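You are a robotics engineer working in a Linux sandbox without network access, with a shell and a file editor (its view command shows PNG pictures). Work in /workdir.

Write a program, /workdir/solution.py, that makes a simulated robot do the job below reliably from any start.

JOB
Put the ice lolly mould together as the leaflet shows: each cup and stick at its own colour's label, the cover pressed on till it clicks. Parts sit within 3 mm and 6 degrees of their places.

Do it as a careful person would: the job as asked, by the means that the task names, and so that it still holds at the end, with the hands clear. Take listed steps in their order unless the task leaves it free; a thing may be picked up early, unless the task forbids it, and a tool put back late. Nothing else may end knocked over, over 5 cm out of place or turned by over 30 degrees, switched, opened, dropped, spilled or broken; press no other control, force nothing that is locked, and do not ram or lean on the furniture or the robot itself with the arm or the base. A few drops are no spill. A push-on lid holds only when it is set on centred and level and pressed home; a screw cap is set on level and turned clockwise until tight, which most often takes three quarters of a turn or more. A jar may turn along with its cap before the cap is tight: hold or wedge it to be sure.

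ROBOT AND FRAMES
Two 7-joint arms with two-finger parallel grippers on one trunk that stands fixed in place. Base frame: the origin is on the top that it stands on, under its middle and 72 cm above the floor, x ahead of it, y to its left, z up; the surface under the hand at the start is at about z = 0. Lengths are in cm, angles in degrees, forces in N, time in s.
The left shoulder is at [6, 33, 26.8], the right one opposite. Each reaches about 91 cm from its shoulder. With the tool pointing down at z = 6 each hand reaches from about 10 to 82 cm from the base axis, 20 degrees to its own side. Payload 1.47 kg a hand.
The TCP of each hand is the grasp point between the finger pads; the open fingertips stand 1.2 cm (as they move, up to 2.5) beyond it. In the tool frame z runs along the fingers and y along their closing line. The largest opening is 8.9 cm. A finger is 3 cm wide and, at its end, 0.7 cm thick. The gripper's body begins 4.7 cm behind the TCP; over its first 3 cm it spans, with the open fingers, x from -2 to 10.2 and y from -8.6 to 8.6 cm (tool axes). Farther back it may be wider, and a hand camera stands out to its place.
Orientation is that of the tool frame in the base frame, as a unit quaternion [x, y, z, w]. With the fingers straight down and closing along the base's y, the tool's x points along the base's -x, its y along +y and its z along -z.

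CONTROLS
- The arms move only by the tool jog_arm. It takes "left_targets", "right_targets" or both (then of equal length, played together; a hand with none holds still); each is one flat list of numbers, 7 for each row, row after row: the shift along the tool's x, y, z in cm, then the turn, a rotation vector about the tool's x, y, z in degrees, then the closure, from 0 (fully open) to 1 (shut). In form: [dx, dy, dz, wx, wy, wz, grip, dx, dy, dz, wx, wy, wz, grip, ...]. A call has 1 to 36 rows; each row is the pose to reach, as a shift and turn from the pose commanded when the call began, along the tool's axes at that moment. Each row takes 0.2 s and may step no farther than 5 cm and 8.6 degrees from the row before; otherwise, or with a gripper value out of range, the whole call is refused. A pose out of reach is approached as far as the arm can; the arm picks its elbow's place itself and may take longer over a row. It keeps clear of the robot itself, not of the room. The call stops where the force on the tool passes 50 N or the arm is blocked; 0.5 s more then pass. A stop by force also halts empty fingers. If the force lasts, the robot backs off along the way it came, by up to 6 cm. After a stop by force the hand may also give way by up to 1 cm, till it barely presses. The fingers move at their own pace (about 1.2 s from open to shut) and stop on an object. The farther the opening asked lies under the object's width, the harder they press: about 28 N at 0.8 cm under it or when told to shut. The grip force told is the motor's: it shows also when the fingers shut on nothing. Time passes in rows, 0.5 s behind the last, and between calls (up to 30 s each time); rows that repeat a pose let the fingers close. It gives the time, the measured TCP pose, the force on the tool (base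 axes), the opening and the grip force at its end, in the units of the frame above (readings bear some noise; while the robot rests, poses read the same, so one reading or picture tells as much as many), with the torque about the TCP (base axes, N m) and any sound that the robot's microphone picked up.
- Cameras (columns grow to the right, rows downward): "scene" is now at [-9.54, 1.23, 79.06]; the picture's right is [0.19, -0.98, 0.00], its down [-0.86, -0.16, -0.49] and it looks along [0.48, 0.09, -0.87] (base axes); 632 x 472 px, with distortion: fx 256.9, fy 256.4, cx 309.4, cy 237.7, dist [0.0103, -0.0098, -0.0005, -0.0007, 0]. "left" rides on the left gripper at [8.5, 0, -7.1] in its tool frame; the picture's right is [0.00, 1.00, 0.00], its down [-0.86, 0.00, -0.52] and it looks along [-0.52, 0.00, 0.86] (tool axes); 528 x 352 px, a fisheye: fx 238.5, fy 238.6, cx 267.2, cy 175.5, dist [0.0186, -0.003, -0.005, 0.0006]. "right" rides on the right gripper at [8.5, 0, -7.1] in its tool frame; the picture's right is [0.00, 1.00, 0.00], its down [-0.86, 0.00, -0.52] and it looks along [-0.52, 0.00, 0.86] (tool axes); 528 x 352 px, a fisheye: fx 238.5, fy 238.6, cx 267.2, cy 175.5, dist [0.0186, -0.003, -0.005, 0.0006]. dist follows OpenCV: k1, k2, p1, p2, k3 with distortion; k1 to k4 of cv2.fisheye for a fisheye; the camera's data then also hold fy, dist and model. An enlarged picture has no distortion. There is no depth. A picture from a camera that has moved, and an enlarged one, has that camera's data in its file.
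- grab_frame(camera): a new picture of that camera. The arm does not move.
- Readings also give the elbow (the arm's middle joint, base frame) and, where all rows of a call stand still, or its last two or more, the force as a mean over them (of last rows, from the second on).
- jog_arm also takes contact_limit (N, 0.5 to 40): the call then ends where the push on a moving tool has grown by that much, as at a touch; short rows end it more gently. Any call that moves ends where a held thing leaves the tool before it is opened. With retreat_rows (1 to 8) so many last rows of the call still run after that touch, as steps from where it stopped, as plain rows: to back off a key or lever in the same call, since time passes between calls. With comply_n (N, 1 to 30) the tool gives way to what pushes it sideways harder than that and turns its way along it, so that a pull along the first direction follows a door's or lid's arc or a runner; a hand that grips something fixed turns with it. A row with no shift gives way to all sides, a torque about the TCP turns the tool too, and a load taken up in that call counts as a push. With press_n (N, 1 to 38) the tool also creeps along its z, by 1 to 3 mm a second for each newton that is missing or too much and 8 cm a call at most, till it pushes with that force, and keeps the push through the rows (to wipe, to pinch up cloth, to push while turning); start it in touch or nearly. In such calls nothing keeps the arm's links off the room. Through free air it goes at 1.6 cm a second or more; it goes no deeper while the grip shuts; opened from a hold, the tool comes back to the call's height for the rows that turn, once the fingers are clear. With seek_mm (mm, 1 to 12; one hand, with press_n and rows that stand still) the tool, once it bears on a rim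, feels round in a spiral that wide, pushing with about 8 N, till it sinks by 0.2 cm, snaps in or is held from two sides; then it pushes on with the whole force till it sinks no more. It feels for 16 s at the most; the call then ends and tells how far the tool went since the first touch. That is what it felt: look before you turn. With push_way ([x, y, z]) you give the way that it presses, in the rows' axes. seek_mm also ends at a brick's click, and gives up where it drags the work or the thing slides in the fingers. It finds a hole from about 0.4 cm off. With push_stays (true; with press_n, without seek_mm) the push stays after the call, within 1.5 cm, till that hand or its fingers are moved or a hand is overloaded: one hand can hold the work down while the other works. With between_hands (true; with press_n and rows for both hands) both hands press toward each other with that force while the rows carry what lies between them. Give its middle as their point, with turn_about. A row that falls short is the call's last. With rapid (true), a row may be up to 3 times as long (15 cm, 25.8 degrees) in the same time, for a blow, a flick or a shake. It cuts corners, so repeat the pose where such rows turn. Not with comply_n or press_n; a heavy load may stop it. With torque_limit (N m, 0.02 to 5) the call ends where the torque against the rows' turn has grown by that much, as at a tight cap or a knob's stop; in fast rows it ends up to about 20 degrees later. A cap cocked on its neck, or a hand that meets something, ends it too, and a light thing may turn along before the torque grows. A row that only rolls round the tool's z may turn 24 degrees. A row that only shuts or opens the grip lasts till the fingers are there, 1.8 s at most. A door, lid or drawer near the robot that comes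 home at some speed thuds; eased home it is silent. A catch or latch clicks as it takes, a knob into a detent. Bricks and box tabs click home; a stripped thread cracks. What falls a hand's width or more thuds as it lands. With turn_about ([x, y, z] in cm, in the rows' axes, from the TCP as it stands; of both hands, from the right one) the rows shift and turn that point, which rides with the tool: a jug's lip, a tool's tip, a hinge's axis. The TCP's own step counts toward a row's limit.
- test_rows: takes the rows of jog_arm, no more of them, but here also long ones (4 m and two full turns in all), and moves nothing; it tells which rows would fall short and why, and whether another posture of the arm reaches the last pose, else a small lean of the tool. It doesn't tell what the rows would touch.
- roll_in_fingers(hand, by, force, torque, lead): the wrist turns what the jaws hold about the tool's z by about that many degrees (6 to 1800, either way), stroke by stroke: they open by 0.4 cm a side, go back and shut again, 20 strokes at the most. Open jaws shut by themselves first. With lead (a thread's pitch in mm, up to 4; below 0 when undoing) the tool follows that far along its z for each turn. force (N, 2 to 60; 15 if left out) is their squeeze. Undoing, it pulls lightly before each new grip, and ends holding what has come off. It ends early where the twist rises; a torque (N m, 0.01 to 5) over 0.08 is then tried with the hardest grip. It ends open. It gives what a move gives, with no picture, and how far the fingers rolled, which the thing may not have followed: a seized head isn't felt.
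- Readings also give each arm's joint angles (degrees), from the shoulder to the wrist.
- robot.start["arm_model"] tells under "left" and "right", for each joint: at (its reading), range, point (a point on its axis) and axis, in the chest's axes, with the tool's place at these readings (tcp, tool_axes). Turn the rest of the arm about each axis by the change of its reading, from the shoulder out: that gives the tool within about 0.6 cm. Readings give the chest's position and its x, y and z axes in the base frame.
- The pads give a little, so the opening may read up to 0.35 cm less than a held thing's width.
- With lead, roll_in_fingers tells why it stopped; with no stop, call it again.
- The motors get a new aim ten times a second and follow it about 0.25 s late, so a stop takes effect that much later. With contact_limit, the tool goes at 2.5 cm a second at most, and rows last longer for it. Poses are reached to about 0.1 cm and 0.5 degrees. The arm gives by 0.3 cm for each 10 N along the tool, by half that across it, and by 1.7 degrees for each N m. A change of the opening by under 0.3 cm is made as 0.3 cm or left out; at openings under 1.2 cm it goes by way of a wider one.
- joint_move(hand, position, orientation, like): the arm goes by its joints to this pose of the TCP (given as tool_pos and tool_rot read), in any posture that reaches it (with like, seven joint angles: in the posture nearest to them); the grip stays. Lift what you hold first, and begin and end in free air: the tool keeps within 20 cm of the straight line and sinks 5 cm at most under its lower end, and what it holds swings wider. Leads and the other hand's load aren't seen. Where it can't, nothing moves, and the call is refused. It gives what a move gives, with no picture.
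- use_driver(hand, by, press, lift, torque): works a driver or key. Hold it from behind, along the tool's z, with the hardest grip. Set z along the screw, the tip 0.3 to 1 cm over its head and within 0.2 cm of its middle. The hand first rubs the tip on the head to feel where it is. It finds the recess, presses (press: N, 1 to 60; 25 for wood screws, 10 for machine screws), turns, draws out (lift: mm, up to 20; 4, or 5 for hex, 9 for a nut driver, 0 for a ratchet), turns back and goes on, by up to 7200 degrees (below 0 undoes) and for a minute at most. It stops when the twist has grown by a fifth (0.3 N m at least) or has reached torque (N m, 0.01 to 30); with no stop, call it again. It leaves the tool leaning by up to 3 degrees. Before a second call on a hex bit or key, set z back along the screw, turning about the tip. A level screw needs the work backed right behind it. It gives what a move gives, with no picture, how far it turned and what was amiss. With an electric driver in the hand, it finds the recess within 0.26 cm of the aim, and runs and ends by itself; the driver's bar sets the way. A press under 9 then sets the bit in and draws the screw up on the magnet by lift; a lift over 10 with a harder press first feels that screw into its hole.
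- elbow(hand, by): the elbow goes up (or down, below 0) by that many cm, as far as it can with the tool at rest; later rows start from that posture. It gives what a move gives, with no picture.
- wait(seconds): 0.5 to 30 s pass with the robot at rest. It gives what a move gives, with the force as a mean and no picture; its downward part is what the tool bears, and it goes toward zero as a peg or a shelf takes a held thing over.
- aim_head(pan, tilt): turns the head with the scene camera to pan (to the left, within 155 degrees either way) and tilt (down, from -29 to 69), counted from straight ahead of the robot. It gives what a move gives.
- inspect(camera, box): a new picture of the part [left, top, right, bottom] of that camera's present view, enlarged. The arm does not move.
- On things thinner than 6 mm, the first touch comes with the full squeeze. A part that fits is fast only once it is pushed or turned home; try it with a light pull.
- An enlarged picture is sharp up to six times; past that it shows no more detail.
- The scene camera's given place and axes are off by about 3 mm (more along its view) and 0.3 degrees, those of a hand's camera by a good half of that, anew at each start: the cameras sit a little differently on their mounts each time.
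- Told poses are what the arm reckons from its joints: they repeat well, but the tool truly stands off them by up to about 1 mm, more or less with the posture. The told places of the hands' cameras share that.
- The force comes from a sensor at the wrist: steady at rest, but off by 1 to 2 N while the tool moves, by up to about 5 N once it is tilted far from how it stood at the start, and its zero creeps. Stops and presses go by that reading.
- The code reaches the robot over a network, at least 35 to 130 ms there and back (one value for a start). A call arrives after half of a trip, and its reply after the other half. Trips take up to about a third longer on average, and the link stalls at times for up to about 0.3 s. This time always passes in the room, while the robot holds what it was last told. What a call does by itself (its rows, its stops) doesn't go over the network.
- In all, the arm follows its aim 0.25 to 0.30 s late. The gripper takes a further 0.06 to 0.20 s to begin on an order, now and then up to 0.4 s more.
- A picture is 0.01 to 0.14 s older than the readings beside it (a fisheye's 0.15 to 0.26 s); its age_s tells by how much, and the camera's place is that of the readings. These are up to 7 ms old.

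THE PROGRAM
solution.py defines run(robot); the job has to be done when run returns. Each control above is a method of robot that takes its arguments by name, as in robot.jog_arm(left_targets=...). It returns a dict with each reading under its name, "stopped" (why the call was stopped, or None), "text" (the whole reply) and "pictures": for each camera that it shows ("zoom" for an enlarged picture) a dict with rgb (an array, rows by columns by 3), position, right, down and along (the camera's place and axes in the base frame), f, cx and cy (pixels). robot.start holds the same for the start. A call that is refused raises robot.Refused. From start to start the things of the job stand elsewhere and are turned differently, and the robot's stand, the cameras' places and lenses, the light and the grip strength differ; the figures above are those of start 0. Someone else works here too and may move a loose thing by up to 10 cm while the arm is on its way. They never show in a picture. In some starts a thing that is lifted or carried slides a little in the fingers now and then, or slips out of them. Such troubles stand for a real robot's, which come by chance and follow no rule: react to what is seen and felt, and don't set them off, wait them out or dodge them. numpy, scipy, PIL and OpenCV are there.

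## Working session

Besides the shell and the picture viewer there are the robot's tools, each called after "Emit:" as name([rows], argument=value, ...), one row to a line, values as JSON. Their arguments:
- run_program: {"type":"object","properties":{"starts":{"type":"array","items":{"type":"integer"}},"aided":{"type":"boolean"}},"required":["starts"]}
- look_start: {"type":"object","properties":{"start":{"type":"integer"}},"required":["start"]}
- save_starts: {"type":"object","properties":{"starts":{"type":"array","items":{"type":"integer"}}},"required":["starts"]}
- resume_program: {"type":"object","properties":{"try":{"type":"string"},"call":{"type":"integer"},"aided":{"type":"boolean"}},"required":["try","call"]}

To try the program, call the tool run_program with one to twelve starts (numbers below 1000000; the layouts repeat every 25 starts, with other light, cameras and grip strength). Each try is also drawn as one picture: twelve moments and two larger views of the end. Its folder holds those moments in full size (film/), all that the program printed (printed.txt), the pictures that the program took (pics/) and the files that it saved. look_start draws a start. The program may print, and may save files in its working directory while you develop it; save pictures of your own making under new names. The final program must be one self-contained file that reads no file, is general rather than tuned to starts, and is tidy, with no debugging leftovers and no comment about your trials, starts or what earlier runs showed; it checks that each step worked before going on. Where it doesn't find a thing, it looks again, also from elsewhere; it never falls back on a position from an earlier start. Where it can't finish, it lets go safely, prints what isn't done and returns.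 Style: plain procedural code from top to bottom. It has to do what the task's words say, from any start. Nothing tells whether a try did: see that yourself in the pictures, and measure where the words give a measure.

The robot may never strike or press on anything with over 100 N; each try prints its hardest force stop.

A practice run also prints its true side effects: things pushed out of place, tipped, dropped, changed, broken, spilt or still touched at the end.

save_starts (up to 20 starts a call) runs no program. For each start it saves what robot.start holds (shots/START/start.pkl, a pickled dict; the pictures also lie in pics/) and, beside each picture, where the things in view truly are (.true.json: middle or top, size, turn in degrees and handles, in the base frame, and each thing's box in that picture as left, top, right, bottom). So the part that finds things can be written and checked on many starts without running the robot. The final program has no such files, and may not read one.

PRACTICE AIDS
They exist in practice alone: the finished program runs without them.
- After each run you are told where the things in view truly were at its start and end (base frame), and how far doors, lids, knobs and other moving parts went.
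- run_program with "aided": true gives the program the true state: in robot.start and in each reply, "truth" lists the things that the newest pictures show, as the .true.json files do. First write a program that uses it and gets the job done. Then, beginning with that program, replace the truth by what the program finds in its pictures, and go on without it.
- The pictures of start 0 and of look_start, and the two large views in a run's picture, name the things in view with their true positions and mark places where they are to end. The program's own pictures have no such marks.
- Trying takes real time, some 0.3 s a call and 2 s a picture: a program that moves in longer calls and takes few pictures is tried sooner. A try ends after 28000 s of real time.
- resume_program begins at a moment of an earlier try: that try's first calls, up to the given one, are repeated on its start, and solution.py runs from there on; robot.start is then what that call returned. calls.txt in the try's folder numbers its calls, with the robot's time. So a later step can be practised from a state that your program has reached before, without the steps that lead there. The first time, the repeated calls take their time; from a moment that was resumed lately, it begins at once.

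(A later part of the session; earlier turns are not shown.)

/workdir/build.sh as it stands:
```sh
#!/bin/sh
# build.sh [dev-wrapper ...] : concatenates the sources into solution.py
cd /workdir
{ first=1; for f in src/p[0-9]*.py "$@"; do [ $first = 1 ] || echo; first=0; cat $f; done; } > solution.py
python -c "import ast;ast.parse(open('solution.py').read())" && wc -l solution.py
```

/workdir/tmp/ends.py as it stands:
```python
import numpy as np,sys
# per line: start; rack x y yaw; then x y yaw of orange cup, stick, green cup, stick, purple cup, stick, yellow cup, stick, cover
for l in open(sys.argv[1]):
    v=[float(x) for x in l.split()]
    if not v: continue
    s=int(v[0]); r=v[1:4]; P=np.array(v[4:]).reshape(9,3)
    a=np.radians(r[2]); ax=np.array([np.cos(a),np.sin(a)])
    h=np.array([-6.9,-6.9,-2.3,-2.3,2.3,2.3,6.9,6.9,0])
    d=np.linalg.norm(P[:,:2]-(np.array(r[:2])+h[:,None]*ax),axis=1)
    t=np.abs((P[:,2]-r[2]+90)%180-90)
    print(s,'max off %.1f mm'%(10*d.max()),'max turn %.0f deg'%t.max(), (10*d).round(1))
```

```bash
cd /workdir && awk '/TEST DROP of the purple stick/{f=1} f{print} /mount green stick/{if(f) exit}' runs/034_start501/log.txt | grep -v "joint_move" | grep -v "locate \(yellow\|green\|orange\|wood\)" | cut -c1-190 | head -120; echo; grep -h "locate cover" runs/03[034]_*/log.txt runs/02[6-9]*/log.txt | awk '{z=$5+0; if (z>6 && z<8) print}' | cut -c1-150 | sort -k11 | awk '{print $11, $13,$14,$15}' | paste -sd'|' | fold -w 220 | head -20
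```

```text
## Trying again: TEST DROP of the purple stick from 6.4 aside -4.6.
--- mount purple stick
--- survey purple stick
214 picture #57 scene zoom f 699
215 picture #58 scene zoom f 674
216 picture #59 scene zoom f 727
      locate rack (38.15 9.93 0.04 yaw -92.6 tilt 0.0) share 0.76 err 0.05 0.13 0.04 ang 0.4 truetilt 0 2.7s
      locate rack (38.18 9.95 0.01 yaw -92.6 tilt 0.0) share 0.78 err 0.08 0.15 0.01 ang 0.4 truetilt 0 2.2s
      locate rack (38.12 9.95 0.04 yaw -92.4 tilt 0.0) share 0.72 err 0.02 0.15 0.04 ang 0.6 truetilt 0 1.7s
      locate purple stick (45.25 18.48 0.60 yaw -91.4 tilt 0.0) share 0.88 err 6.95 2.13 -8.70 ang 7.2 truetilt 7 0.3s
      locate purple stick (45.29 18.63 0.61 yaw 82.2 tilt 0.0) share 0.56 err 6.98 2.28 -8.70 ang 8.5 truetilt 7 0.3s
      locate purple stick (45.27 18.61 0.61 yaw 81.8 tilt 0.0) share 0.51 err 6.96 2.26 -8.70 ang 8.7 truetilt 7 0.7s
--- pick_up purple stick
220 t387 jog_arm left (45.22 18.47 22.81 yaw -1.4 tilt 179.7) w 3.0 F [0.0, 0.0, 0.2] q [16, -10, 4, 127, 0, 62, 18]   
221 picture #60 left wide f 238
      locate purple stick (44.89 16.57 0.60 yaw -97.0 tilt 0.0) share 0.21 err 6.59 0.23 -8.70 ang 8.1 truetilt 7 0.1s
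## Trying again: the purple stick is not where it was.
--- mount purple stick
--- survey purple stick
225 picture #61 scene zoom f 699
226 picture #62 scene zoom f 674
227 picture #63 scene zoom f 727
      locate rack (38.16 9.92 0.01 yaw -92.5 tilt 0.0) share 0.75 err 0.06 0.12 0.01 ang 0.5 truetilt 0 1.5s
      locate rack (38.18 9.95 0.01 yaw -92.6 tilt 0.0) share 0.77 err 0.08 0.15 0.01 ang 0.4 truetilt 0 2.0s
      locate rack (38.14 9.96 0.01 yaw -92.5 tilt 0.0) share 0.71 err 0.04 0.16 0.01 ang 0.5 truetilt 0 1.8s
      locate purple stick (45.24 18.47 0.60 yaw -91.6 tilt 0.0) share 0.88 err 6.94 2.12 -8.70 ang 7.1 truetilt 7 0.2s
      locate purple stick (45.32 18.63 0.61 yaw -97.9 tilt 0.0) share 0.52 err 7.01 2.28 -8.70 ang 8.5 truetilt 7 0.4s
      locate purple stick (45.25 18.62 0.61 yaw -97.9 tilt 0.0) share 0.49 err 6.95 2.27 -8.70 ang 8.5 truetilt 7 0.3s
--- pick_up purple stick
231 t412 jog_arm left (45.18 18.51 22.82 yaw 178.3 tilt 179.9) w 3.0 F [0.0, 0.1, 0.1] q [30, -10, -10, 127, -2, 62, -160]   
232 picture #64 left wide f 238
      locate purple stick (46.72 18.61 0.60 yaw -91.5 tilt 0.0) share 0.00 err 8.42 2.26 -8.70 ang 7.2 truetilt 7 0.1s
## Trying again: the purple stick is not where it was.
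--- mount purple stick
--- survey purple stick
236 picture #65 scene zoom f 699
237 picture #66 scene zoom f 674
238 picture #67 scene zoom f 727
      locate rack (38.16 9.93 0.02 yaw -92.5 tilt 0.0) share 0.78 err 0.06 0.13 0.02 ang 0.5 truetilt 0 1.7s
      locate rack (38.17 9.95 0.02 yaw -92.6 tilt 0.0) share 0.77 err 0.07 0.15 0.02 ang 0.4 truetilt 0 2.6s
      locate rack (38.14 9.96 0.02 yaw -92.5 tilt 0.0) share 0.72 err 0.04 0.16 0.02 ang 0.5 truetilt 0 1.8s
      locate purple stick (45.26 18.48 0.60 yaw -91.5 tilt 0.0) share 0.82 err 6.96 2.13 -8.70 ang 7.2 truetilt 7 0.3s
      locate purple stick (45.32 18.62 0.61 yaw -98.0 tilt 0.0) share 0.52 err 7.02 2.28 -8.70 ang 8.6 truetilt 7 0.3s
      locate purple stick (45.25 18.63 0.61 yaw -97.7 tilt 0.0) share 0.47 err 6.95 2.28 -8.70 ang 8.4 truetilt 7 0.4s
241 picture #68 left wide f 238
      locate purple stick (44.80 16.78 0.60 yaw -92.4 tilt 0.0) share 0.14 err 6.49 0.43 -8.70 ang 7.0 truetilt 7 0.2s
      ASKEW purple stick views 2 (38.52 16.64 19.55 yaw -91.8 tilt 175.3) share 0.73 err -0.12 0.37 1.87 ang 173.9 truetilt 7 1.2s
--- pick_up purple stick
243 t443 jog_arm left (38.75 16.69 31.77 yaw 88.1 tilt 175.4) w 3.29 F [-0.1, 0.0, 0.0] q [-19, -24, 36, 120, 15, 85, 100]   
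244 picture #69 left wide f 238
      locate purple stick (38.42 16.77 19.91 yaw -93.1 tilt 173.0) share 0.96 err -0.05 -0.07 2.24 ang 166.2 truetilt 7 0.4s
      locate rack (38.00 9.64 0.02 yaw -92.6 tilt 0.0) share 0.82 err -0.10 -0.16 0.02 ang 0.4 truetilt 0 2.8s
245 t447 jog_arm left (38.59 17.31 23.11 yaw 87.0 tilt 172.1) w 3.29 F [0.2, -0.1, 0.1] q [-16, -26, 33, 137, 24, 67, 91]   
246 picture #70 left zoom f 820
      refit purple stick (38.72 17.79 19.86 yaw -93.8 tilt 161.3) share 0.67 moved 1.07 11.8 err 0.05 0.14 2.38 ang 154.7 truetilt 7
      refit purple stick (37.96 17.85 19.88 yaw -91.9 tilt 161.2) share 0.68 moved 1.18 13.0 err -0.13 0.17 2.40 ang 154.6 truetilt 7
247 t448 jog_arm left (37.85 18.93 22.91 yaw 88.0 tilt 160.4) w 3.29 F [0.6, -0.2, 0.6] q [-13, -33, 24, 147, 36, 63, 80]   
248 t451 jog_arm left (38.03 17.43 18.64 yaw 88.1 tilt 160.3) w 3.29 F [0.2, -0.3, 0.5] q [-12, -28, 27, 150, 39, 54, 79] guarded  
249 t452 jog_arm left (38.03 17.44 18.63 yaw 88.1 tilt 160.3) w 2.21 F [0.1, -0.2, 0.7] q [-12, -28, 27, 150, 39, 54, 79]   
250 t454 jog_arm left (38.03 17.44 18.63 yaw 88.1 tilt 160.3) w 3.29 F [0.1, -0.2, 0.6] q [-12, -28, 27, 150, 39, 54, 79]   ['heard: thud']
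251 t455 jog_arm left (37.89 18.50 21.47 yaw 88.1 tilt 160.3) w 3.29 F [0.4, -0.4, 0.4] q [-13, -32, 24, 148, 37, 60, 79]   
## Trying again: the fingers closed to 2.21 cm on the purple stick.
--- mount purple stick
--- survey purple stick
261 picture #71 scene zoom f 699
262 picture #72 scene zoom f 674
263 picture #73 scene zoom f 727
      locate rack (38.14 9.93 0.02 yaw -92.4 tilt 0.0) share 0.78 err 0.04 0.13 0.02 ang 0.6 truetilt 0 2.5s
      locate rack (38.18 9.95 0.02 yaw -92.6 tilt 0.0) share 0.81 err 0.08 0.15 0.02 ang 0.4 truetilt 0 5.2s
      locate rack (38.14 9.95 0.02 yaw -92.6 tilt 0.0) share 0.76 err 0.04 0.15 0.02 ang 0.4 truetilt 0 3.1s
      locate purple stick (37.02 14.19 3.77 yaw 86.2 tilt 0.0) share 0.36 err 8.54 -16.82 6.28 ang 116.2 truetilt 104 0.1s
      locate purple stick (25.10 33.38 2.72 yaw -31.9 tilt 104.3) share 0.90 err 0.09 0.22 -0.01 ang 0.3 truetilt 104 0.3s
      locate purple stick (25.08 33.38 2.72 yaw -32.0 tilt 104.3) share 0.90 err 0.06 0.21 -0.01 ang 0.3 truetilt 104 0.3s
266 picture #74 right wide f 238
      locate purple stick (25.15 33.18 2.72 yaw -31.9 tilt 104.3) share 0.97 err 0.13 0.02 -0.02 ang 0.3 truetilt 104 0.2s
      ASKEW purple stick views 2 (25.17 33.17 2.84 yaw 151.2 tilt 105.3) share 0.97 err 0.14 0.02 0.03 ang 1.5 truetilt 104 0.6s
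--- pick_up purple stick
268 t493 jog_arm right (27.22 31.85 16.86 yaw 148.0 tilt 179.8) w 3.29 F [0.0, -0.2, -0.2] q [70, 49, 3, 54, -3, 77, -75]   
269 picture #75 right wide f 238
      locate purple stick (25.22 33.10 2.72 yaw -31.6 tilt 104.3) share 0.96 err 0.22 -0.04 -0.01 ang 0.5 truetilt 104 0.4s
270 t495 jog_arm right (27.21 31.85 12.93 yaw 148.5 tilt 179.8) w 3.29 F [-0.1, -0.1, -0.1] q [70, 50, 4, 60, -3, 71, -75]   
271 t498 jog_arm right (27.28 31.82 7.76 yaw 148.5 tilt 179.8) w 3.29 F [-0.1, -0.2, -0.4] q [69, 53, 4, 63, -4, 64, -75] guarded  
272 picture #76 right zoom f 782
      refit purple stick (25.23 33.10 2.80 yaw -31.6 tilt 104.3) share 0.97 moved 0.08 0.1 err 0.23 -0.04 0.07 ang 0.6 truetilt 104
      refit purple stick (25.23 33.10 2.80 yaw -31.6 tilt 104.3) share 0.97 moved 0.08 0.1 err 0.23 -0.04 0.07 ang 0.6 truetilt 104
273 t499 jog_arm right (27.28 31.82 7.79 yaw 148.5 tilt 179.8) w 3.29 F [0.1, -0.2, -0.1] q [69, 53, 4, 63, -4, 64, -75]   
274 t502 jog_arm right (27.26 31.82 3.34 yaw 148.5 tilt 179.8) w 3.29 F [-0.3, -0.1, 0.1] q [69, 56, 4, 65, -4, 60, -75] guarded  
275 t504 jog_arm right (27.26 31.82 3.35 yaw 148.5 tilt 179.8) w 1.27 F [-0.2, -0.2, 0.1] q [69, 56, 4, 65, -4, 60, -75]   
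276 t506 jog_arm right (27.22 31.87 7.82 yaw 148.5 tilt 179.8) w 1.27 F [0.1, -0.1, -0.5] q [69, 53, 5, 63, -4, 64, -75] guarded  
277 t508 jog_arm right (27.20 31.88 17.87 yaw 148.5 tilt 179.8) w 1.27 F [-0.2, -0.3, -0.1] q [69, 49, 6, 53, -4, 78, -75]   
--- hand_over right
280 t515 jog_arm left (18.73 37.62 72.88 yaw 100.5 tilt 151.2) w 3.0 F [-0.5, -0.3, 0.2] q [-21, -23, 0, 39, 1, 136, 79]   
--- check_grip right left
284 picture #77 left zoom f 944
      fit purple (35.72 9.54 29.19 yaw -40.0 tilt 28.7) share 0.99 step [ 0.04 -0.17 -0.03] [-0.1  0.2  0.3] err 0.13 -0.37 0.13 ang 57.7 truetilt 29
      fit purple (35.73 9.51 29.17 yaw -39.9 tilt 28.8) share 0.99 step [ 0.01 -0.01 -0.04] [ 0.  -0.1  0.1] err 0.14 -0.40 0.10 ang 57.8 truetilt 29
285 t521 jog_arm left (31.07 13.48 40.31 yaw 49.8 tilt 151.1) w 3.0 F [0.0, -0.2, 0.8] q [6, -57, 16, 139, 25, 70, 65]   
286 t523 jog_arm left (32.57 12.23 36.82 yaw 49.8 tilt 151.1) w 3.0 F [0.3, -0.2, 0.6] q [7, -55, 19, 144, 27, 64, 65] guarded  
287 t525 jog_arm left (32.57 12.23 36.78 yaw 49.6 tilt 151.1) w 1.0 F [1.3, -0.8, 0.4] q [7, -55, 19, 144, 28, 63, 64]   
288 t526 jog_arm right (35.75 9.74 31.65 yaw -40.3 tilt 104.7) w 3.29 F [3.8, 6.9, -2.5] q [3, 23, 30, 100, 59, 92, 59]   
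289 t527 jog_arm right (40.11 5.93 33.13 yaw -40.5 tilt 104.8) w 3.29 F [3.7, 7.0, -2.3] q [0, 26, 28, 92, 55, 99, 60]   
--- put_in left
--- check_grip left left
294 picture #78 left zoom f 644
      fit purple (37.62 1.04 14.40 yaw 87.5 tilt 0.2) share 0.94 step [ 0.01  0.12 -0.05] [0.  0.1 0.1] err 0.13 0.03 0.00 ang 0.5 truetilt 0
      fit purple (37.61 1.03 14.44 yaw 87.5 tilt 0.2) share 0.98 step [-0.    0.01  0.04] [-0.3  0.  -0. ] err 0.09 0.03 0.04 ang 0.5 truetilt 0
295 picture #79 left wide f 238
      locate rack (38.14 9.76 0.03 yaw -92.2 tilt 0.0) share 0.85 err 0.04 -0.04 0.03 ang 0.8 truetilt 0 2.6s
296 t541 jog_arm left (38.37 12.06 23.18 yaw 177.5 tilt 179.8) w 1.0 F [-0.2, -0.1, 0.0] q [42, -16, -8, 133, -3, 63, -147]   
297 t544 jog_arm left (38.41 12.04 18.71 yaw 177.5 tilt 179.8) w 1.0 F [0.0, -0.2, 0.2] q [42, -13, -8, 138, -2, 56, -148] guarded  
298 picture #80 left zoom f 460
      refit rack (38.24 9.75 0.02 yaw -92.4 tilt 0.1) share 0.82 moved 0.11 0.2 err 0.14 -0.05 0.02 ang 0.6 truetilt 0
      refit rack (38.24 9.75 0.02 yaw -92.4 tilt 0.1) share 0.83 moved 0.11 0.2 err 0.14 -0.05 0.02 ang 0.6 truetilt 0
299 t545 jog_arm left (38.51 12.05 18.72 yaw 177.5 tilt 179.8) w 1.0 F [-0.2, -0.1, 0.1] q [42, -13, -9, 138, -2, 56, -148]   
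300 t551 jog_arm left (38.56 12.01 12.56 yaw 177.5 tilt 179.7) w 1.0 F [0.2, -0.1, 0.5] q [42, -7, -9, 143, -2, 44, -148] guarded stopped in row 22 (left hand): the force on the tool changed
301 t552 jog_arm left (38.55 12.01 12.56 yaw 177.5 tilt 179.9) w 3.0 F [0.1, 0.0, 0.1] q [42, -7, -9, 143, -2, 44, -148]   
302 t553 jog_arm left (38.49 12.07 17.03 yaw 177.5 tilt 179.9) w 3.0 F [0.0, -0.1, 0.0] q [41, -12, -8, 139, -2, 52, -148]   
--- check_place left purple stick
303 picture #81 left zoom f 293
      refit rack (38.24 9.78 0.03 yaw -92.6 tilt 0.1) share 0.80 moved 0.03 0.2 err 0.14 -0.02 0.03 ang 0.4 truetilt 0

0.31 2.66 3.76 1.34|0.31 6.18 1.30 2.55|0.33 2.67 3.76 1.34|0.36 2.66 3.83 1.34|0.38 6.04 -3.60 4.66|0.39 36.56 -3.35 5.03|0.41 -0.46 -0.38 1.33|0.41 -0.98 0.18 1.34|0.41 6.10 -4.72 4.55|0.41 8.01 1.59 7.04|0.42 -0.47 -0
.38 1.32|0.42 14.39 -27.81 6.98|0.42 7.94 -0.00 7.03|0.43 24.16 6.46 7.00|0.43 36.54 -3.29 5.03|0.44 14.57 0.38 6.90|0.44 9.21 -3.17 4.66|0.44 9.79 -4.95 5.04|0.45 -0.47 -0.38 1.32|0.45 13.17 -5.09 6.99|0.46 36.53 -4.38 
5.04|0.46 6.10 -4.73 4.57|0.47 10.94 2.35 6.76|0.47 8.57 -3.16 4.67|0.47 8.60 -2.38 4.67|0.47 8.66 0.17 4.70|0.48 22.37 -7.81 6.99|0.48 6.08 -1.73 2.65|0.50 8.54 -3.15 4.67|0.52 12.57 2.51 7.03|0.52 4.36 -8.33 3.07|0.55 
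19.63 -28.48 7.00|0.55 7.25 -2.23 6.70|0.56 13.52 -28.56 6.98|0.56 19.65 -28.75 7.01|0.56 4.92 -7.53 3.05|0.56 7.19 0.33 6.91|0.57 24.16 -2.14 6.91|0.57 6.80 -14.23 6.97|0.60 19.78 -10.15 6.98|0.61 8.60 -2.62 4.66|0.65 1
8.22 -3.08 7.01|0.68   |0.68 17.15 -4.24 6.91|0.71 18.11 -3.54 6.93|0.73 0.17 -0.03 -0.19|0.76 0.43 -0.40 -0.20|0.77 0.38 -0.36 -0.19|0.78 0.17 0.17 -0.12|0.79 0.38 -0.36 -0.20|0.83 0.08 -0.04 -0.18|0.83 0.18 0.15 -0.11|
0.84 -0.30 0.38 -0.02|0.84 0.21 0.14 -0.12|0.85 -0.29 0.14 -0.10|0.85 -0.32 0.40 -0.02|0.85 -0.34 0.39 -0.02|0.86 0.69 0.25 -0.07|0.89 0.67 0.22 -0.08|0.90 -0.32 0.15 -0.10|0.90 0.66 0.20 -0.08|0.93 -0.24 0.09 -0.10
```

```bash
cd /workdir && rm -rf src_034 && cp -r src src_034 && ./build.sh && diff tmp/solution_032.py solution.py; md5sum solution.py
```

```text
1757 solution.py
1097a1098,1100
>     if name in places and colour_of(name) and slope(pose[:3, 2]) < 30:
>         if (np.abs(carry(inverse(things['rack']), middle)) < (12, 4.4, RACK_TOP)).all():
>             return False  # nothing stands within the rack but in its holes
1629c1632
<     """Brings a hand over a part's place; gives that hand."""
---
>     """Brings a hand over a part's place and finds the rack from there; gives that hand."""
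1633a1637,1639
>     if not sight(take_picture(hand), 'rack'):
>         lost.add(name)
>         raise Setback('the rack has been moved')
bfe56feded9d1424a37737dd16178952  solution.py
```

Emit:
run_program(starts=[1024,1025,1026,1027,1028,1029,1030,1031,1032,1033,1034,1035], aided=false)

```text
start 1024: the program ran to its end; ended at 707 s after 379 calls; force stops 0; side effects: none; picture: runs/035_start1024/film.png
truly, at the start (base frame, cm): ice lolly rack middle [41.8, 7.2, 4.7], turned -81.0 degrees; orange lolly cup middle [36.6, 36.9, 3.8], turned -56.0 degrees; orange lolly stick middle [40.9, -22.1, 5.2], turned -100.0 degrees; green lolly cup middle [43.2, 28.8, 3.8], turned 65.0 degrees; green lolly stick middle [42.6, -12.3, 5.2], turned -100.0 degrees; purple lolly cup middle [31.2, 25.9, 3.8], turned -96.0 degrees; purple lolly stick middle [29.8, -35.9, 1.6], turned -172.0 degrees; yellow lolly cup middle [59.2, 36.4, 3.8], turned -82.0 degrees; yellow lolly stick middle [41.8, -17.2, 5.2], turned -100.0 degrees; lolly mould cover middle [19.1, 13.6, 1.0], turned -103.0 degrees; wooden drying stand middle [41.4, -19.6, 2.9], turned -100.0 degrees; leaflet middle [63.9, 7.0, 13.3], turned -90.0 degrees
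truly, at the end (base frame, cm): ice lolly rack middle [42.2, 7.4, 4.7], turned -80.0 degrees; orange lolly cup middle [41.1, 14.1, 4.6], turned -80.0 degrees; orange lolly stick middle [41.0, 14.2, 8.4], turned -79.0 degrees; green lolly cup middle [41.8, 9.6, 4.6], turned 100.0 degrees; green lolly stick middle [41.8, 9.6, 8.4], turned -79.0 degrees; purple lolly cup middle [42.6, 5.0, 4.6], turned 100.0 degrees; purple lolly stick middle [42.6, 5.2, 8.4], turned -80.0 degrees; yellow lolly cup middle [43.4, 0.6, 4.6], turned -80.0 degrees; yellow lolly stick middle [43.4, 0.5, 8.4], turned -79.0 degrees; lolly mould cover middle [42.2, 7.4, 8.0], turned -80.0 degrees
Trying again: the purple cup has slipped out of the fingers.
Trying again: the cover has slipped out of the fingers.
Trying again: the cover has been moved.
Trying again: the cover has slipped out of the fingers.
Trying again: the fingers met something on their way to the cover.
Trying again: the cover stopped 2.1 cm short of its place.

start 1025: the program ran to its end; ended at 475 s after 259 calls; force stops 0; side effects: none; picture: runs/035_start1025/film.png
truly, at the start (base frame, cm): ice lolly rack middle [39.6, 9.4, 4.7], turned -15.0 degrees; orange lolly cup middle [30.8, 51.3, 3.8], turned 3.0 degrees; orange lolly stick middle [49.6, -16.6, 5.2], turned -85.0 degrees; green lolly cup middle [35.7, 40.4, 3.8], turned 168.0 degrees; green lolly stick middle [26.2, -8.2, 1.6], turned 28.0 degrees; purple lolly cup middle [26.6, 35.5, 3.8], turned 107.0 degrees; purple lolly stick middle [50.0, -21.6, 5.2], turned -85.0 degrees; yellow lolly cup middle [48.7, 35.9, 3.8], turned 180.0 degrees; yellow lolly stick middle [49.2, -11.6, 5.2], turned -85.0 degrees; lolly mould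 cover middle [16.4, 15.6, 1.0], turned 89.0 degrees; wooden drying stand middle [49.4, -14.1, 2.9], turned -85.0 degrees; leaflet middle [64.3, 22.3, 13.3], turned -89.0 degrees
truly, at the end (base frame, cm): ice lolly rack middle [40.0, 9.4, 4.7], turned -15.0 degrees; orange lolly cup middle [33.4, 11.2, 4.6], turned -15.0 degrees; orange lolly stick middle [33.4, 11.3, 8.4], turned -15.0 degrees; green lolly cup middle [37.9, 10.0, 4.6], turned 165.0 degrees; green lolly stick middle [37.8, 10.1, 8.4], turned 165.0 degrees; purple lolly cup middle [42.3, 8.9, 4.6], turned -15.0 degrees; purple lolly stick middle [42.3, 8.8, 8.4], turned -15.0 degrees; yellow lolly cup middle [46.7, 7.6, 4.6], turned 165.0 degrees; yellow lolly stick middle [46.7, 7.7, 8.4], turned -14.0 degrees; lolly mould cover middle [40.0, 9.4, 8.0], turned -15.0 degrees
Trying again: the fingers met something on their way to the cover.

start 1026: the program ran to its end; ended at 489 s after 279 calls; force stops 0; side effects: none; picture: runs/035_start1026/film.png
truly, at the start (base frame, cm): ice lolly rack middle [38.1, 9.7, 4.7], turned 87.0 degrees; orange lolly cup middle [35.3, 41.9, 3.8], turned 11.0 degrees; orange lolly stick middle [37.5, -18.0, 5.2], turned -83.0 degrees; green lolly cup middle [43.5, 28.3, 3.8], turned 158.0 degrees; green lolly stick middle [36.2, -8.1, 5.2], turned -83.0 degrees; purple lolly cup middle [26.0, 26.4, 3.8], turned -37.0 degrees; purple lolly stick middle [50.5, -33.7, 1.6], turned 53.0 degrees; yellow lolly cup middle [39.4, 52.9, 3.8], turned -42.0 degrees; yellow lolly stick middle [36.8, -13.1, 5.2], turned -83.0 degrees; lolly mould cover middle [19.7, 9.5, 1.0], turned 110.0 degrees; leaflet middle [62.2, 11.5, 13.3],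 turned -91.0 degrees; wooden drying stand middle [37.2, -15.6, 2.9], turned -83.0 degrees
truly, at the end (base frame, cm): ice lolly rack middle [38.2, 9.6, 4.7], turned 88.0 degrees; orange lolly cup middle [37.9, 2.6, 4.6], turned -92.0 degrees; orange lolly stick middle [38.0, 2.6, 8.4], turned -92.0 degrees; green lolly cup middle [38.1, 7.2, 4.6], turned 88.0 degrees; green lolly stick middle [38.1, 7.3, 8.4], turned -92.0 degrees; purple lolly cup middle [38.3, 11.9, 4.6], turned -92.0 degrees; purple lolly stick middle [38.3, 11.8, 8.4], turned 88.0 degrees; yellow lolly cup middle [38.5, 16.5, 4.6], turned 88.0 degrees; yellow lolly stick middle [38.4, 16.4, 8.4], turned -92.0 degrees; lolly mould cover middle [38.2, 9.6, 8.0], turned 88.0 degrees
Trying again: the yellow cup has slipped out of the fingers.

start 1027: the program ran to its end; ended at 434 s after 247 calls; force stops 0; side effects: none; picture: runs/035_start1027/film.png
truly, at the start (base frame, cm): ice lolly rack middle [44.8, 11.4, 4.7], turned -85.0 degrees; orange lolly cup middle [16.3, 24.8, 3.8], turned -80.0 degrees; orange lolly stick middle [44.8, -23.2, 5.2], turned -104.0 degrees; green lolly cup middle [38.4, 28.6, 3.8], turned 98.0 degrees; green lolly stick middle [33.6, -9.3, 1.6], turned 100.0 degrees; purple lolly cup middle [24.3, 25.4, 3.8], turned 32.0 degrees; purple lolly stick middle [43.6, -28.1, 5.2], turned -104.0 degrees; yellow lolly cup middle [54.6, 34.5, 3.8], turned -114.0 degrees; yellow lolly stick middle [46.1, -18.4, 5.2], turned -104.0 degrees; lolly mould cover middle [19.8, 6.7, 1.0], turned -64.0 degrees; wooden drying stand middle [45.5, -20.8, 2.9], turned -104.0 degrees; leaflet middle [64.4, 5.5, 13.3], turned -90.0 degrees
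truly, at the end (base frame, cm): ice lolly rack middle [45.1, 11.2, 4.7], turned -85.0 degrees; orange lolly cup middle [44.4, 18.1, 4.6], turned -84.0 degrees; orange lolly stick middle [44.4, 18.1, 8.4], turned -85.0 degrees; green lolly cup middle [44.8, 13.5, 4.6], turned 95.0 degrees; green lolly stick middle [44.8, 13.5, 8.4], turned 95.0 degrees; purple lolly cup middle [45.3, 9.0, 4.6], turned -85.0 degrees; purple lolly stick middle [45.2, 9.0, 8.4], turned -85.0 degrees; yellow lolly cup middle [45.7, 4.3, 4.6], turned -85.0 degrees; yellow lolly stick middle [45.6, 4.4, 8.4], turned -85.0 degrees; lolly mould cover middle [45.1, 11.2, 8.0], turned -85.0 degrees

start 1028: the program ran to its end; ended at 399 s after 219 calls; force stops 0; side effects: none; picture: runs/035_start1028/film.png
truly, at the start (base frame, cm): ice lolly rack middle [45.0, 13.9, 4.7], turned 97.0 degrees; orange lolly cup middle [36.7, 56.6, 3.8], turned 42.0 degrees; orange lolly stick middle [43.6, -17.7, 5.2], turned -106.0 degrees; green lolly cup middle [33.2, 25.5, 3.8], turned 77.0 degrees; green lolly stick middle [46.3, -8.1, 5.2], turned -106.0 degrees; purple lolly cup middle [28.8, 37.9, 3.8], turned -179.0 degrees; purple lolly stick middle [42.2, -22.5, 5.2], turned -106.0 degrees; yellow lolly cup middle [54.6, 42.2, 3.8], turned -30.0 degrees; yellow lolly stick middle [44.9, -12.9, 5.2], turned -106.0 degrees; lolly mould cover middle [30.9, 6.1, 1.0], turned 88.0 degrees; wooden drying stand middle [44.3, -15.3, 2.9], turned -106.0 degrees; leaflet middle [63.9, 14.0, 13.3], turned -89.0 degrees
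truly, at the end (base frame, cm): ice lolly rack middle [45.1, 13.8, 4.7], turned 97.0 degrees; orange lolly cup middle [46.0, 7.0, 4.6], turned -83.0 degrees; orange lolly stick middle [46.0, 6.9, 8.4], turned -83.0 degrees; green lolly cup middle [45.4, 11.5, 4.6], turned 97.0 degrees; green lolly stick middle [45.4, 11.5, 8.4], turned -83.0 degrees; purple lolly cup middle [44.8, 16.0, 4.6], turned 97.0 degrees; purple lolly stick middle [44.8, 16.1, 8.4], turned -83.0 degrees; yellow lolly cup middle [44.3, 20.7, 4.6], turned -83.0 degrees; yellow lolly stick middle [44.2, 20.7, 8.4], turned -83.0 degrees; lolly mould cover middle [45.1, 13.8, 8.0], turned 97.0 degrees

start 1029: the program ran to its end; ended at 376 s after 210 calls; force stops 0; side effects: none; picture: runs/035_start1029/film.png
truly, at the start (base frame, cm): ice lolly rack middle [37.4, 20.0, 4.7], turned -80.0 degrees; orange lolly cup middle [24.6, 31.9, 3.8], turned 154.0 degrees; orange lolly stick middle [45.9, -14.2, 5.2], turned -90.0 degrees; green lolly cup middle [49.0, 19.4, 3.8], turned -160.0 degrees; green lolly stick middle [45.8, -4.2, 5.2], turned -90.0 degrees; purple lolly cup middle [34.1, 39.1, 3.8], turned 14.0 degrees; purple lolly stick middle [45.9, -19.2, 5.2], turned -90.0 degrees; yellow lolly cup middle [47.8, 37.3, 3.8], turned 91.0 degrees; yellow lolly stick middle [45.9, -9.2, 5.2], turned -90.0 degrees; lolly mould cover middle [15.2, 10.5, 1.0], turned -114.0 degrees; wooden drying stand middle [45.9, -11.7, 2.9], turned -90.0 degrees; leaflet middle [63.9, 15.9, 13.3], turned -89.0 degrees
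truly, at the end (base frame, cm): ice lolly rack middle [37.8, 19.7, 4.7], turned -80.0 degrees; orange lolly cup middle [36.6, 26.4, 4.6], turned 100.0 degrees; orange lolly stick middle [36.6, 26.5, 8.4], turned -79.0 degrees; green lolly cup middle [37.4, 21.9, 4.6], turned -80.0 degrees; green lolly stick middle [37.4, 21.9, 8.4], turned -80.0 degrees; purple lolly cup middle [38.2, 17.4, 4.6], turned -80.0 degrees; purple lolly stick middle [38.2, 17.4, 8.4], turned -80.0 degrees; yellow lolly cup middle [39.0, 12.8, 4.6], turned 100.0 degrees; yellow lolly stick middle [38.9, 12.9, 8.4], turned -80.0 degrees; lolly mould cover middle [37.8, 19.7, 8.0], turned -80.0 degrees

start 1030: the program ran to its end; ended at 416 s after 231 calls; force stops 0; side effects: none; picture: runs/035_start1030/film.png
truly, at the start (base frame, cm): ice lolly rack middle [36.0, 12.8, 4.7], turned -97.0 degrees; orange lolly cup middle [22.5, 40.1, 3.8], turned 54.0 degrees; orange lolly stick middle [39.5, -14.5, 5.2], turned -90.0 degrees; green lolly cup middle [47.9, 37.2, 3.8], turned -70.0 degrees; green lolly stick middle [39.5, -4.5, 5.2], turned -90.0 degrees; purple lolly cup middle [47.1, 28.5, 3.8], turned -71.0 degrees; purple lolly stick middle [34.3, -32.1, 1.6], turned 151.0 degrees; yellow lolly cup middle [31.2, 47.1, 3.8], turned 115.0 degrees; yellow lolly stick middle [39.5, -9.5, 5.2], turned -90.0 degrees; lolly mould cover middle [18.7, 16.4, 1.0], turned 97.0 degrees; leaflet middle [64.0, 13.8, 13.3], turned -88.0 degrees; wooden drying stand middle [39.5, -12.0, 2.9], turned -90.0 degrees
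truly, at the end (base frame, cm): ice lolly rack middle [36.2, 12.5, 4.7], turned -97.0 degrees; orange lolly cup middle [37.1, 19.4, 4.6], turned 83.0 degrees; orange lolly stick middle [37.0, 19.3, 8.4], turned -97.0 degrees; green lolly cup middle [36.5, 14.7, 4.6], turned -97.0 degrees; green lolly stick middle [36.4, 14.8, 8.4], turned -97.0 degrees; purple lolly cup middle [35.9, 10.2, 4.6], turned -97.0 degrees; purple lolly stick middle [35.9, 10.2, 8.4], turned -97.0 degrees; yellow lolly cup middle [35.3, 5.6, 4.6], turned 83.0 degrees; yellow lolly stick middle [35.3, 5.7, 8.4], turned -97.0 degrees; lolly mould cover middle [36.2, 12.5, 8.0], turned 83.0 degrees

start 1031: the program ran to its end; ended at 399 s after 225 calls; force stops 0; side effects: none; picture: runs/035_start1031/film.png
truly, at the start (base frame, cm): ice lolly rack middle [28.4, -8.1, 4.7], turned -137.0 degrees; orange lolly cup middle [42.8, 30.9, 3.8], turned -103.0 degrees; orange lolly stick middle [4.3, -13.7, 5.2], turned -139.0 degrees; green lolly cup middle [42.6, 7.3, 3.8], turned 42.0 degrees; green lolly stick middle [11.9, -7.2, 5.2], turned -139.0 degrees; purple lolly cup middle [36.3, 22.5, 3.8], turned -175.0 degrees; yellow lolly cup middle [47.2, 19.7, 3.8], turned 41.0 degrees; yellow lolly stick middle [8.1, -10.5, 5.2], turned -139.0 degrees; lolly mould cover middle [14.8, 20.6, 1.0], turned 38.0 degrees; leaflet middle [45.7, -15.1, 13.3], turned -136.0 degrees; wooden drying stand middle [6.2, -12.1, 2.9], turned -139.0 degrees
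truly, at the end (base frame, cm): ice lolly rack middle [28.4, -8.0, 4.7], turned -137.0 degrees; orange lolly cup middle [33.5, -3.2, 4.6], turned -137.0 degrees; orange lolly stick middle [33.5, -3.2, 8.4], turned -137.0 degrees; green lolly cup middle [30.2, -6.4, 4.6], turned 43.0 degrees; green lolly stick middle [30.1, -6.5, 8.4], turned 44.0 degrees; purple lolly cup middle [26.8, -9.5, 4.6], turned -137.0 degrees; purple lolly stick middle [26.7, -9.7, 8.4], turned -137.0 degrees; yellow lolly cup middle [23.3, -12.7, 4.6], turned 43.0 degrees; yellow lolly stick middle [23.3, -12.7, 8.4], turned -137.0 degrees; lolly mould cover middle [28.4, -8.0, 8.0], turned 43.0 degrees

start 1032: the program ran to its end; ended at 406 s after 229 calls; force stops 0; side effects: none; picture: runs/035_start1032/film.png
truly, at the start (base frame, cm): ice lolly rack middle [36.5, 16.3, 4.7], turned 89.0 degrees; orange lolly cup middle [42.1, 43.1, 3.8], turned -72.0 degrees; orange lolly stick middle [39.5, -13.0, 5.2], turned -59.0 degrees; green lolly cup middle [46.4, 27.7, 3.8], turned 163.0 degrees; green lolly stick middle [34.4, -4.4, 5.2], turned -59.0 degrees; purple lolly cup middle [32.9, 34.7, 3.8], turned -25.0 degrees; purple lolly stick middle [33.0, -29.8, 1.6], turned 68.0 degrees; yellow lolly cup middle [42.5, 51.5, 3.8], turned 133.0 degrees; yellow lolly stick middle [36.9, -8.7, 5.2], turned -59.0 degrees; lolly mould cover middle [17.8, 16.9, 1.0], turned 80.0 degrees; wooden drying stand middle [38.2, -10.9, 2.9], turned -59.0 degrees; leaflet middle [61.9, 18.6, 13.3], turned -90.0 degrees
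truly, at the end (base frame, cm): ice lolly rack middle [36.8, 16.0, 4.7], turned 89.0 degrees; orange lolly cup middle [36.7, 9.1, 4.6], turned -91.0 degrees; orange lolly stick middle [36.7, 9.1, 8.4], turned -91.0 degrees; green lolly cup middle [36.7, 13.7, 4.6], turned 89.0 degrees; green lolly stick middle [36.8, 13.7, 8.4], turned -91.0 degrees; purple lolly cup middle [36.8, 18.3, 4.6], turned -91.0 degrees; purple lolly stick middle [36.8, 18.4, 8.4], turned -91.0 degrees; yellow lolly cup middle [36.9, 22.9, 4.6], turned 89.0 degrees; yellow lolly stick middle [36.9, 22.9, 8.4], turned -91.0 degrees; lolly mould cover middle [36.8, 16.0, 8.0], turned 89.0 degrees

start 1033: the program ran to its end; ended at 479 s after 264 calls; force stops 0; side effects: none; picture: runs/035_start1033/film.png
truly, at the start (base frame, cm): ice lolly rack middle [39.5, 17.0, 4.7], turned -90.0 degrees; orange lolly cup middle [27.2, 44.8, 3.8], turned 24.0 degrees; orange lolly stick middle [43.8, -16.7, 5.2], turned -84.0 degrees; green lolly cup middle [49.0, 28.9, 3.8], turned 141.0 degrees; green lolly stick middle [38.4, 1.4, 1.6], turned 0.0 degrees; purple lolly cup middle [37.9, 37.6, 3.8], turned -105.0 degrees; purple lolly stick middle [44.3, -21.7, 5.2], turned -84.0 degrees; yellow lolly cup middle [35.9, 47.7, 3.8], turned 79.0 degrees; yellow lolly stick middle [43.3, -11.8, 5.2], turned -84.0 degrees; lolly mould cover middle [21.5, 24.2, 1.0], turned 85.0 degrees; leaflet middle [64.3, 17.7, 13.3], turned -88.0 degrees; wooden drying stand middle [43.5, -14.2, 2.9], turned -84.0 degrees
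truly, at the end (base frame, cm): ice lolly rack middle [39.8, 16.7, 4.7], turned -89.0 degrees; orange lolly cup middle [39.7, 23.5, 4.6], turned -89.0 degrees; orange lolly stick middle [39.8, 23.6, 8.4], turned -90.0 degrees; green lolly cup middle [39.8, 18.9, 4.6], turned 91.0 degrees; green lolly stick middle [39.7, 18.9, 8.4], turned 92.0 degrees; purple lolly cup middle [39.8, 14.3, 4.6], turned -89.0 degrees; purple lolly stick middle [39.8, 14.3, 8.4], turned -89.0 degrees; yellow lolly cup middle [39.9, 9.8, 4.6], turned 91.0 degrees; yellow lolly stick middle [39.9, 9.7, 8.4], turned -89.0 degrees; lolly mould cover middle [39.8, 16.7, 8.0], turned 91.0 degrees
Trying again: the green stick has to be gripped anew to pass it on.

start 1034: the program ran to its end; ended at 409 s after 231 calls; force stops 0; side effects: none; picture: runs/035_start1034/film.png
truly, at the start (base frame, cm): ice lolly rack middle [41.3, -3.4, 4.7], turned -88.0 degrees; orange lolly cup middle [23.7, 35.1, 3.8], turned 21.0 degrees; orange lolly stick middle [43.0, -35.8, 5.2], turned -76.0 degrees; green lolly cup middle [41.8, 16.9, 3.8], turned 77.0 degrees; green lolly stick middle [40.6, -26.1, 5.2], turned -76.0 degrees; purple lolly cup middle [27.3, 22.0, 3.8], turned -64.0 degrees; purple lolly stick middle [24.8, -36.3, 1.6], turned -111.0 degrees; yellow lolly cup middle [42.8, 30.2, 3.8], turned 169.0 degrees; yellow lolly stick middle [41.8, -31.0, 5.2], turned -76.0 degrees; lolly mould cover middle [21.8, 1.2, 1.0], turned -139.0 degrees; leaflet middle [62.5, -10.8, 13.3], turned -83.0 degrees; wooden drying stand middle [42.4, -33.4, 2.9], turned -76.0 degrees
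truly, at the end (base frame, cm): ice lolly rack middle [41.5, -3.6, 4.7], turned -88.0 degrees; orange lolly cup middle [41.2, 3.3, 4.6], turned 92.0 degrees; orange lolly stick middle [41.2, 3.2, 8.4], turned -88.0 degrees; green lolly cup middle [41.4, -1.4, 4.6], turned 92.0 degrees; green lolly stick middle [41.4, -1.4, 8.4], turned -88.0 degrees; purple lolly cup middle [41.6, -6.0, 4.6], turned -88.0 degrees; purple lolly stick middle [41.6, -6.0, 8.4], turned -88.0 degrees; yellow lolly cup middle [41.7, -10.6, 4.6], turned 92.0 degrees; yellow lolly stick middle [41.7, -10.5, 8.4], turned -88.0 degrees; lolly mould cover middle [41.5, -3.7, 8.0], turned -88.0 degrees

start 1035: the program ran to its end; ended at 364 s after 207 calls; force stops 0; side effects: none; picture: runs/035_start1035/film.png
truly, at the start (base frame, cm): ice lolly rack middle [42.2, 20.6, 4.7], turned -92.0 degrees; orange lolly cup middle [31.3, 49.3, 3.8], turned 110.0 degrees; orange lolly stick middle [44.1, -16.9, 5.2], turned -64.0 degrees; green lolly cup middle [44.0, 39.2, 3.8], turned 48.0 degrees; green lolly stick middle [39.8, -7.9, 5.2], turned -64.0 degrees; purple lolly cup middle [29.1, 30.5, 3.8], turned -83.0 degrees; purple lolly stick middle [46.3, -21.4, 5.2], turned -64.0 degrees; yellow lolly cup middle [44.9, 54.9, 3.8], turned 126.0 degrees; yellow lolly stick middle [41.9, -12.4, 5.2], turned -64.0 degrees; lolly mould cover middle [19.3, 17.5, 1.0], turned 146.0 degrees; wooden drying stand middle [43.0, -14.7, 2.9], turned -64.0 degrees; leaflet middle [61.6, 24.5, 13.3], turned -84.0 degrees
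truly, at the end (base frame, cm): ice lolly rack middle [42.5, 20.2, 4.7], turned -92.0 degrees; orange lolly cup middle [42.7, 27.1, 4.6], turned 88.0 degrees; orange lolly stick middle [42.7, 27.2, 8.4], turned 87.0 degrees; green lolly cup middle [42.6, 22.5, 4.6], turned 88.0 degrees; green lolly stick middle [42.6, 22.5, 8.4], turned -92.0 degrees; purple lolly cup middle [42.4, 17.9, 4.6], turned -92.0 degrees; purple lolly stick middle [42.4, 17.9, 8.4], turned -92.0 degrees; yellow lolly cup middle [42.2, 13.3, 4.6], turned 88.0 degrees; yellow lolly stick middle [42.3, 13.4, 8.4], turned -92.0 degrees; lolly mould cover middle [42.5, 20.2, 8.0], turned 88.0 degrees
```

```bash
cd /workdir && cat > tmp/e35.txt <<'E'
1024 42.2 7.4 -80 41.1 14.1 -80 41.0 14.2 -79 41.8 9.6 100 41.8 9.6 -79 42.6 5.0 100 42.6 5.2 -80 43.4 0.6 -80 43.4 0.5 -79 42.2 7.4 -80
1025 40.0 9.4 -15 33.4 11.2 -15 33.4 11.3 -15 37.9 10.0 165 37.8 10.1 165 42.3 8.9 -15 42.3 8.8 -15 46.7 7.6 165 46.7 7.7 -14 40.0 9.4 -15
1026 38.2 9.6 88 37.9 2.6 -92 38.0 2.6 -92 38.1 7.2 88 38.1 7.3 -92 38.3 11.9 -92 38.3 11.8 88 38.5 16.5 88 38.4 16.4 -92 38.2 9.6 88
1027 45.1 11.2 -85 44.4 18.1 -84 44.4 18.1 -85 44.8 13.5 95 44.8 13.5 95 45.3 9.0 -85 45.2 9.0 -85 45.7 4.3 -85 45.6 4.4 -85 45.1 11.2 -85
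1028 45.1 13.8 97 46.0 7.0 -83 46.0 6.9 -83 45.4 11.5 97 45.4 11.5 -83 44.8 16.0 97 44.8 16.1 -83 44.3 20.7 -83 44.2 20.7 -83 45.1 13.8 97
1029 37.8 19.7 -80 36.6 26.4 100 36.6 26.5 -79 37.4 21.9 -80 37.4 21.9 -80 38.2 17.4 -80 38.2 17.4 -80 39.0 12.8 100 38.9 12.9 -80 37.8 19.7 -80
1030 36.2 12.5 -97 37.1 19.4 83 37.0 19.3 -97 36.5 14.7 -97 36.4 14.8 -97 35.9 10.2 -97 35.9 10.2 -97 35.3 5.6 83 35.3 5.7 -97 36.2 12.5 83
1031 28.4 -8.0 -137 33.5 -3.2 -137 33.5 -3.2 -137 30.2 -6.4 43 30.1 -6.5 44 26.8 -9.5 -137 26.7 -9.7 -137 23.3 -12.7 43 23.3 -12.7 -137 28.4 -8.0 43
1032 36.8 16.0 89 36.7 9.1 -91 36.7 9.1 -91 36.7 13.7 89 36.8 13.7 -91 36.8 18.3 -91 36.8 18.4 -91 36.9 22.9 89 36.9 22.9 -91 36.8 16.0 89
1033 39.8 16.7 -89 39.7 23.5 -89 39.8 23.6 -90 39.8 18.9 91 39.7 18.9 92 39.8 14.3 -89 39.8 14.3 -89 39.9 9.8 91 39.9 9.7 -89 39.8 16.7 91
1034 41.5 -3.6 -88 41.2 3.3 92 41.2 3.2 -88 41.4 -1.4 92 41.4 -1.4 -88 41.6 -6.0 -88 41.6 -6.0 -88 41.7 -10.6 92 41.7 -10.5 -88 41.5 -3.7 -88
1035 42.5 20.2 -92 42.7 27.1 88 42.7 27.2 87 42.6 22.5 88 42.6 22.5 -92 42.4 17.9 -92 42.4 17.9 -92 42.2 13.3 88 42.3 13.4 -92 42.5 20.2 88
E
python tmp/ends.py tmp/e35.txt; for r in 035_start1025 032_start1022; do echo $r; sed -n 85,135p runs/$r/calls.txt | paste -sd' ' | fold -w 220; ls runs/$r/pics | grep png | sed -n 28,48p | paste -sd' '; done
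```

```text
1024 max off 1.4 mm max turn 1 deg [1.4 0.1 0.7 0.7 1.3 0.7 0.1 1.  0. ]
1025 max off 1.3 mm max turn 1 deg [0.7 1.3 1.2 1.1 1.2 0.8 0.4 0.9 0. ]
1026 max off 1.2 mm max turn 0 deg [1.2 1.1 1.  0.2 0.2 1.  0.6 1.  0. ]
1027 max off 1.4 mm max turn 1 deg [1.  1.  1.  1.  0.9 1.4 0.3 1.3 0. ]
1028 max off 0.9 mm max turn 0 deg [0.8 0.8 0.3 0.3 0.9 0.3 0.7 0.8 0. ]
1029 max off 1.0 mm max turn 1 deg [1.  0.1 0.7 0.7 0.3 0.3 1.  1.  0. ]
1030 max off 0.9 mm max turn 0 deg [0.8 0.6 0.9 0.8 0.3 0.3 0.8 0.8 0. ]
1031 max off 1.3 mm max turn 1 deg [1.1 1.1 1.2 0.7 1.1 1.3 0.5 0.5 0. ]
1032 max off 1.1 mm max turn 0 deg [0.2 0.2 0.6 0.4 0.4 1.1 0.2 0.2 0. ]
1033 max off 1.2 mm max turn 1 deg [1.  1.2 1.1 1.2 1.1 1.1 0.2 1.  0. ]
1034 max off 1.1 mm max turn 0 deg [0.6 1.1 1.  1.  1.  1.  1.1 0.4 1. ]
1035 max off 1.1 mm max turn 1 deg [0.4 1.1 0.2 0.2 0.2 0.2 0.6 1.  0. ]
035_start1025
85 152.3 s inspect 86 152.5 s grab_frame 87 156.4 s jog_arm 88 159.4 s jog_arm 89 159.5 s inspect 90 161.1 s jog_arm 91 167.6 s jog_arm 92 169.0 s jog_arm 93 170.6 s jog_arm 94 170.7 s inspect 95 178.4 s joint_move 96 17
9.4 s jog_arm 97 179.5 s grab_frame 98 181.1 s jog_arm 99 183.9 s jog_arm 100 184.0 s inspect 101 185.1 s jog_arm 102 187.6 s jog_arm 103 188.8 s jog_arm 104 190.4 s jog_arm 105 192.8 s joint_move 106 194.3 s joint_move 
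107 196.7 s joint_move 108 196.8 s inspect 109 196.9 s inspect 110 197.0 s inspect 111 208.8 s joint_move 112 210.6 s joint_move 113 212.0 s joint_move 114 214.1 s joint_move 115 215.5 s joint_move 116 217.6 s joint_move
 117 218.9 s joint_move 118 219.1 s grab_frame 119 227.2 s joint_move 120 228.9 s joint_move 121 230.3 s jog_arm 122 230.4 s grab_frame 123 232.3 s jog_arm 124 235.4 s jog_arm 125 235.5 s inspect 126 236.7 s jog_arm 127 
239.0 s jog_arm 128 240.6 s jog_arm 129 242.8 s jog_arm 130 245.7 s joint_move 131 245.8 s inspect 132 248.8 s grab_frame 133 250.6 s inspect 134 253.3 s jog_arm 135 255.6 s jog_arm
098_zoom.png 107_zoom.png 108_left.png 111_zoom.png 118_zoom.png 121_left.png 125_zoom.png 134_zoom.png 135_zoom.png 136_zoom.png 145_right.png 150_right.png 153_zoom.png 160_zoom.png 161_right.png 162_zoom.png 179_right.png 181_zoom.png 188_zoom.png 189_right.png 192_zoom.png
032_start1022
85 143.8 s joint_move 86 145.6 s joint_move 87 145.6 s inspect 88 145.8 s grab_frame 89 148.5 s jog_arm 90 151.3 s jog_arm 91 151.4 s inspect 92 152.7 s jog_arm 93 158.9 s jog_arm 94 160.3 s jog_arm 95 161.8 s jog_arm 96
 161.9 s inspect 97 167.1 s joint_move 98 168.1 s jog_arm 99 168.2 s grab_frame 100 169.8 s jog_arm 101 172.8 s jog_arm 102 172.9 s inspect 103 174.0 s jog_arm 104 176.6 s jog_arm 105 177.6 s jog_arm 106 179.2 s jog_arm 
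107 181.6 s joint_move 108 183.2 s joint_move 109 184.8 s joint_move 110 184.9 s inspect 111 185.0 s inspect 112 185.1 s inspect 113 194.4 s joint_move 114 197.1 s joint_move 115 197.2 s grab_frame 116 202.0 s joint_move
 117 203.0 s jog_arm 118 203.1 s grab_frame 119 204.8 s jog_arm 120 207.8 s jog_arm 121 207.9 s inspect 122 208.9 s jog_arm 123 211.5 s jog_arm 124 213.2 s jog_arm 125 216.1 s jog_arm 126 218.3 s joint_move 127 218.4 s i
nspect 128 218.6 s grab_frame 129 220.1 s inspect 130 222.4 s jog_arm 131 224.8 s jog_arm 132 228.3 s jog_arm 133 229.7 s jog_arm 134 231.1 s jog_arm 135 233.4 s jog_arm
100_zoom.png 109_zoom.png 110_left.png 113_zoom.png 119_zoom.png 123_left.png 126_zoom.png 135_zoom.png 136_zoom.png 137_zoom.png 141_left.png 144_left.png 148_zoom.png 155_zoom.png 156_left.png 157_zoom.png 180_right.png 182_zoom.png 189_zoom.png 190_right.png 193_zoom.png
```

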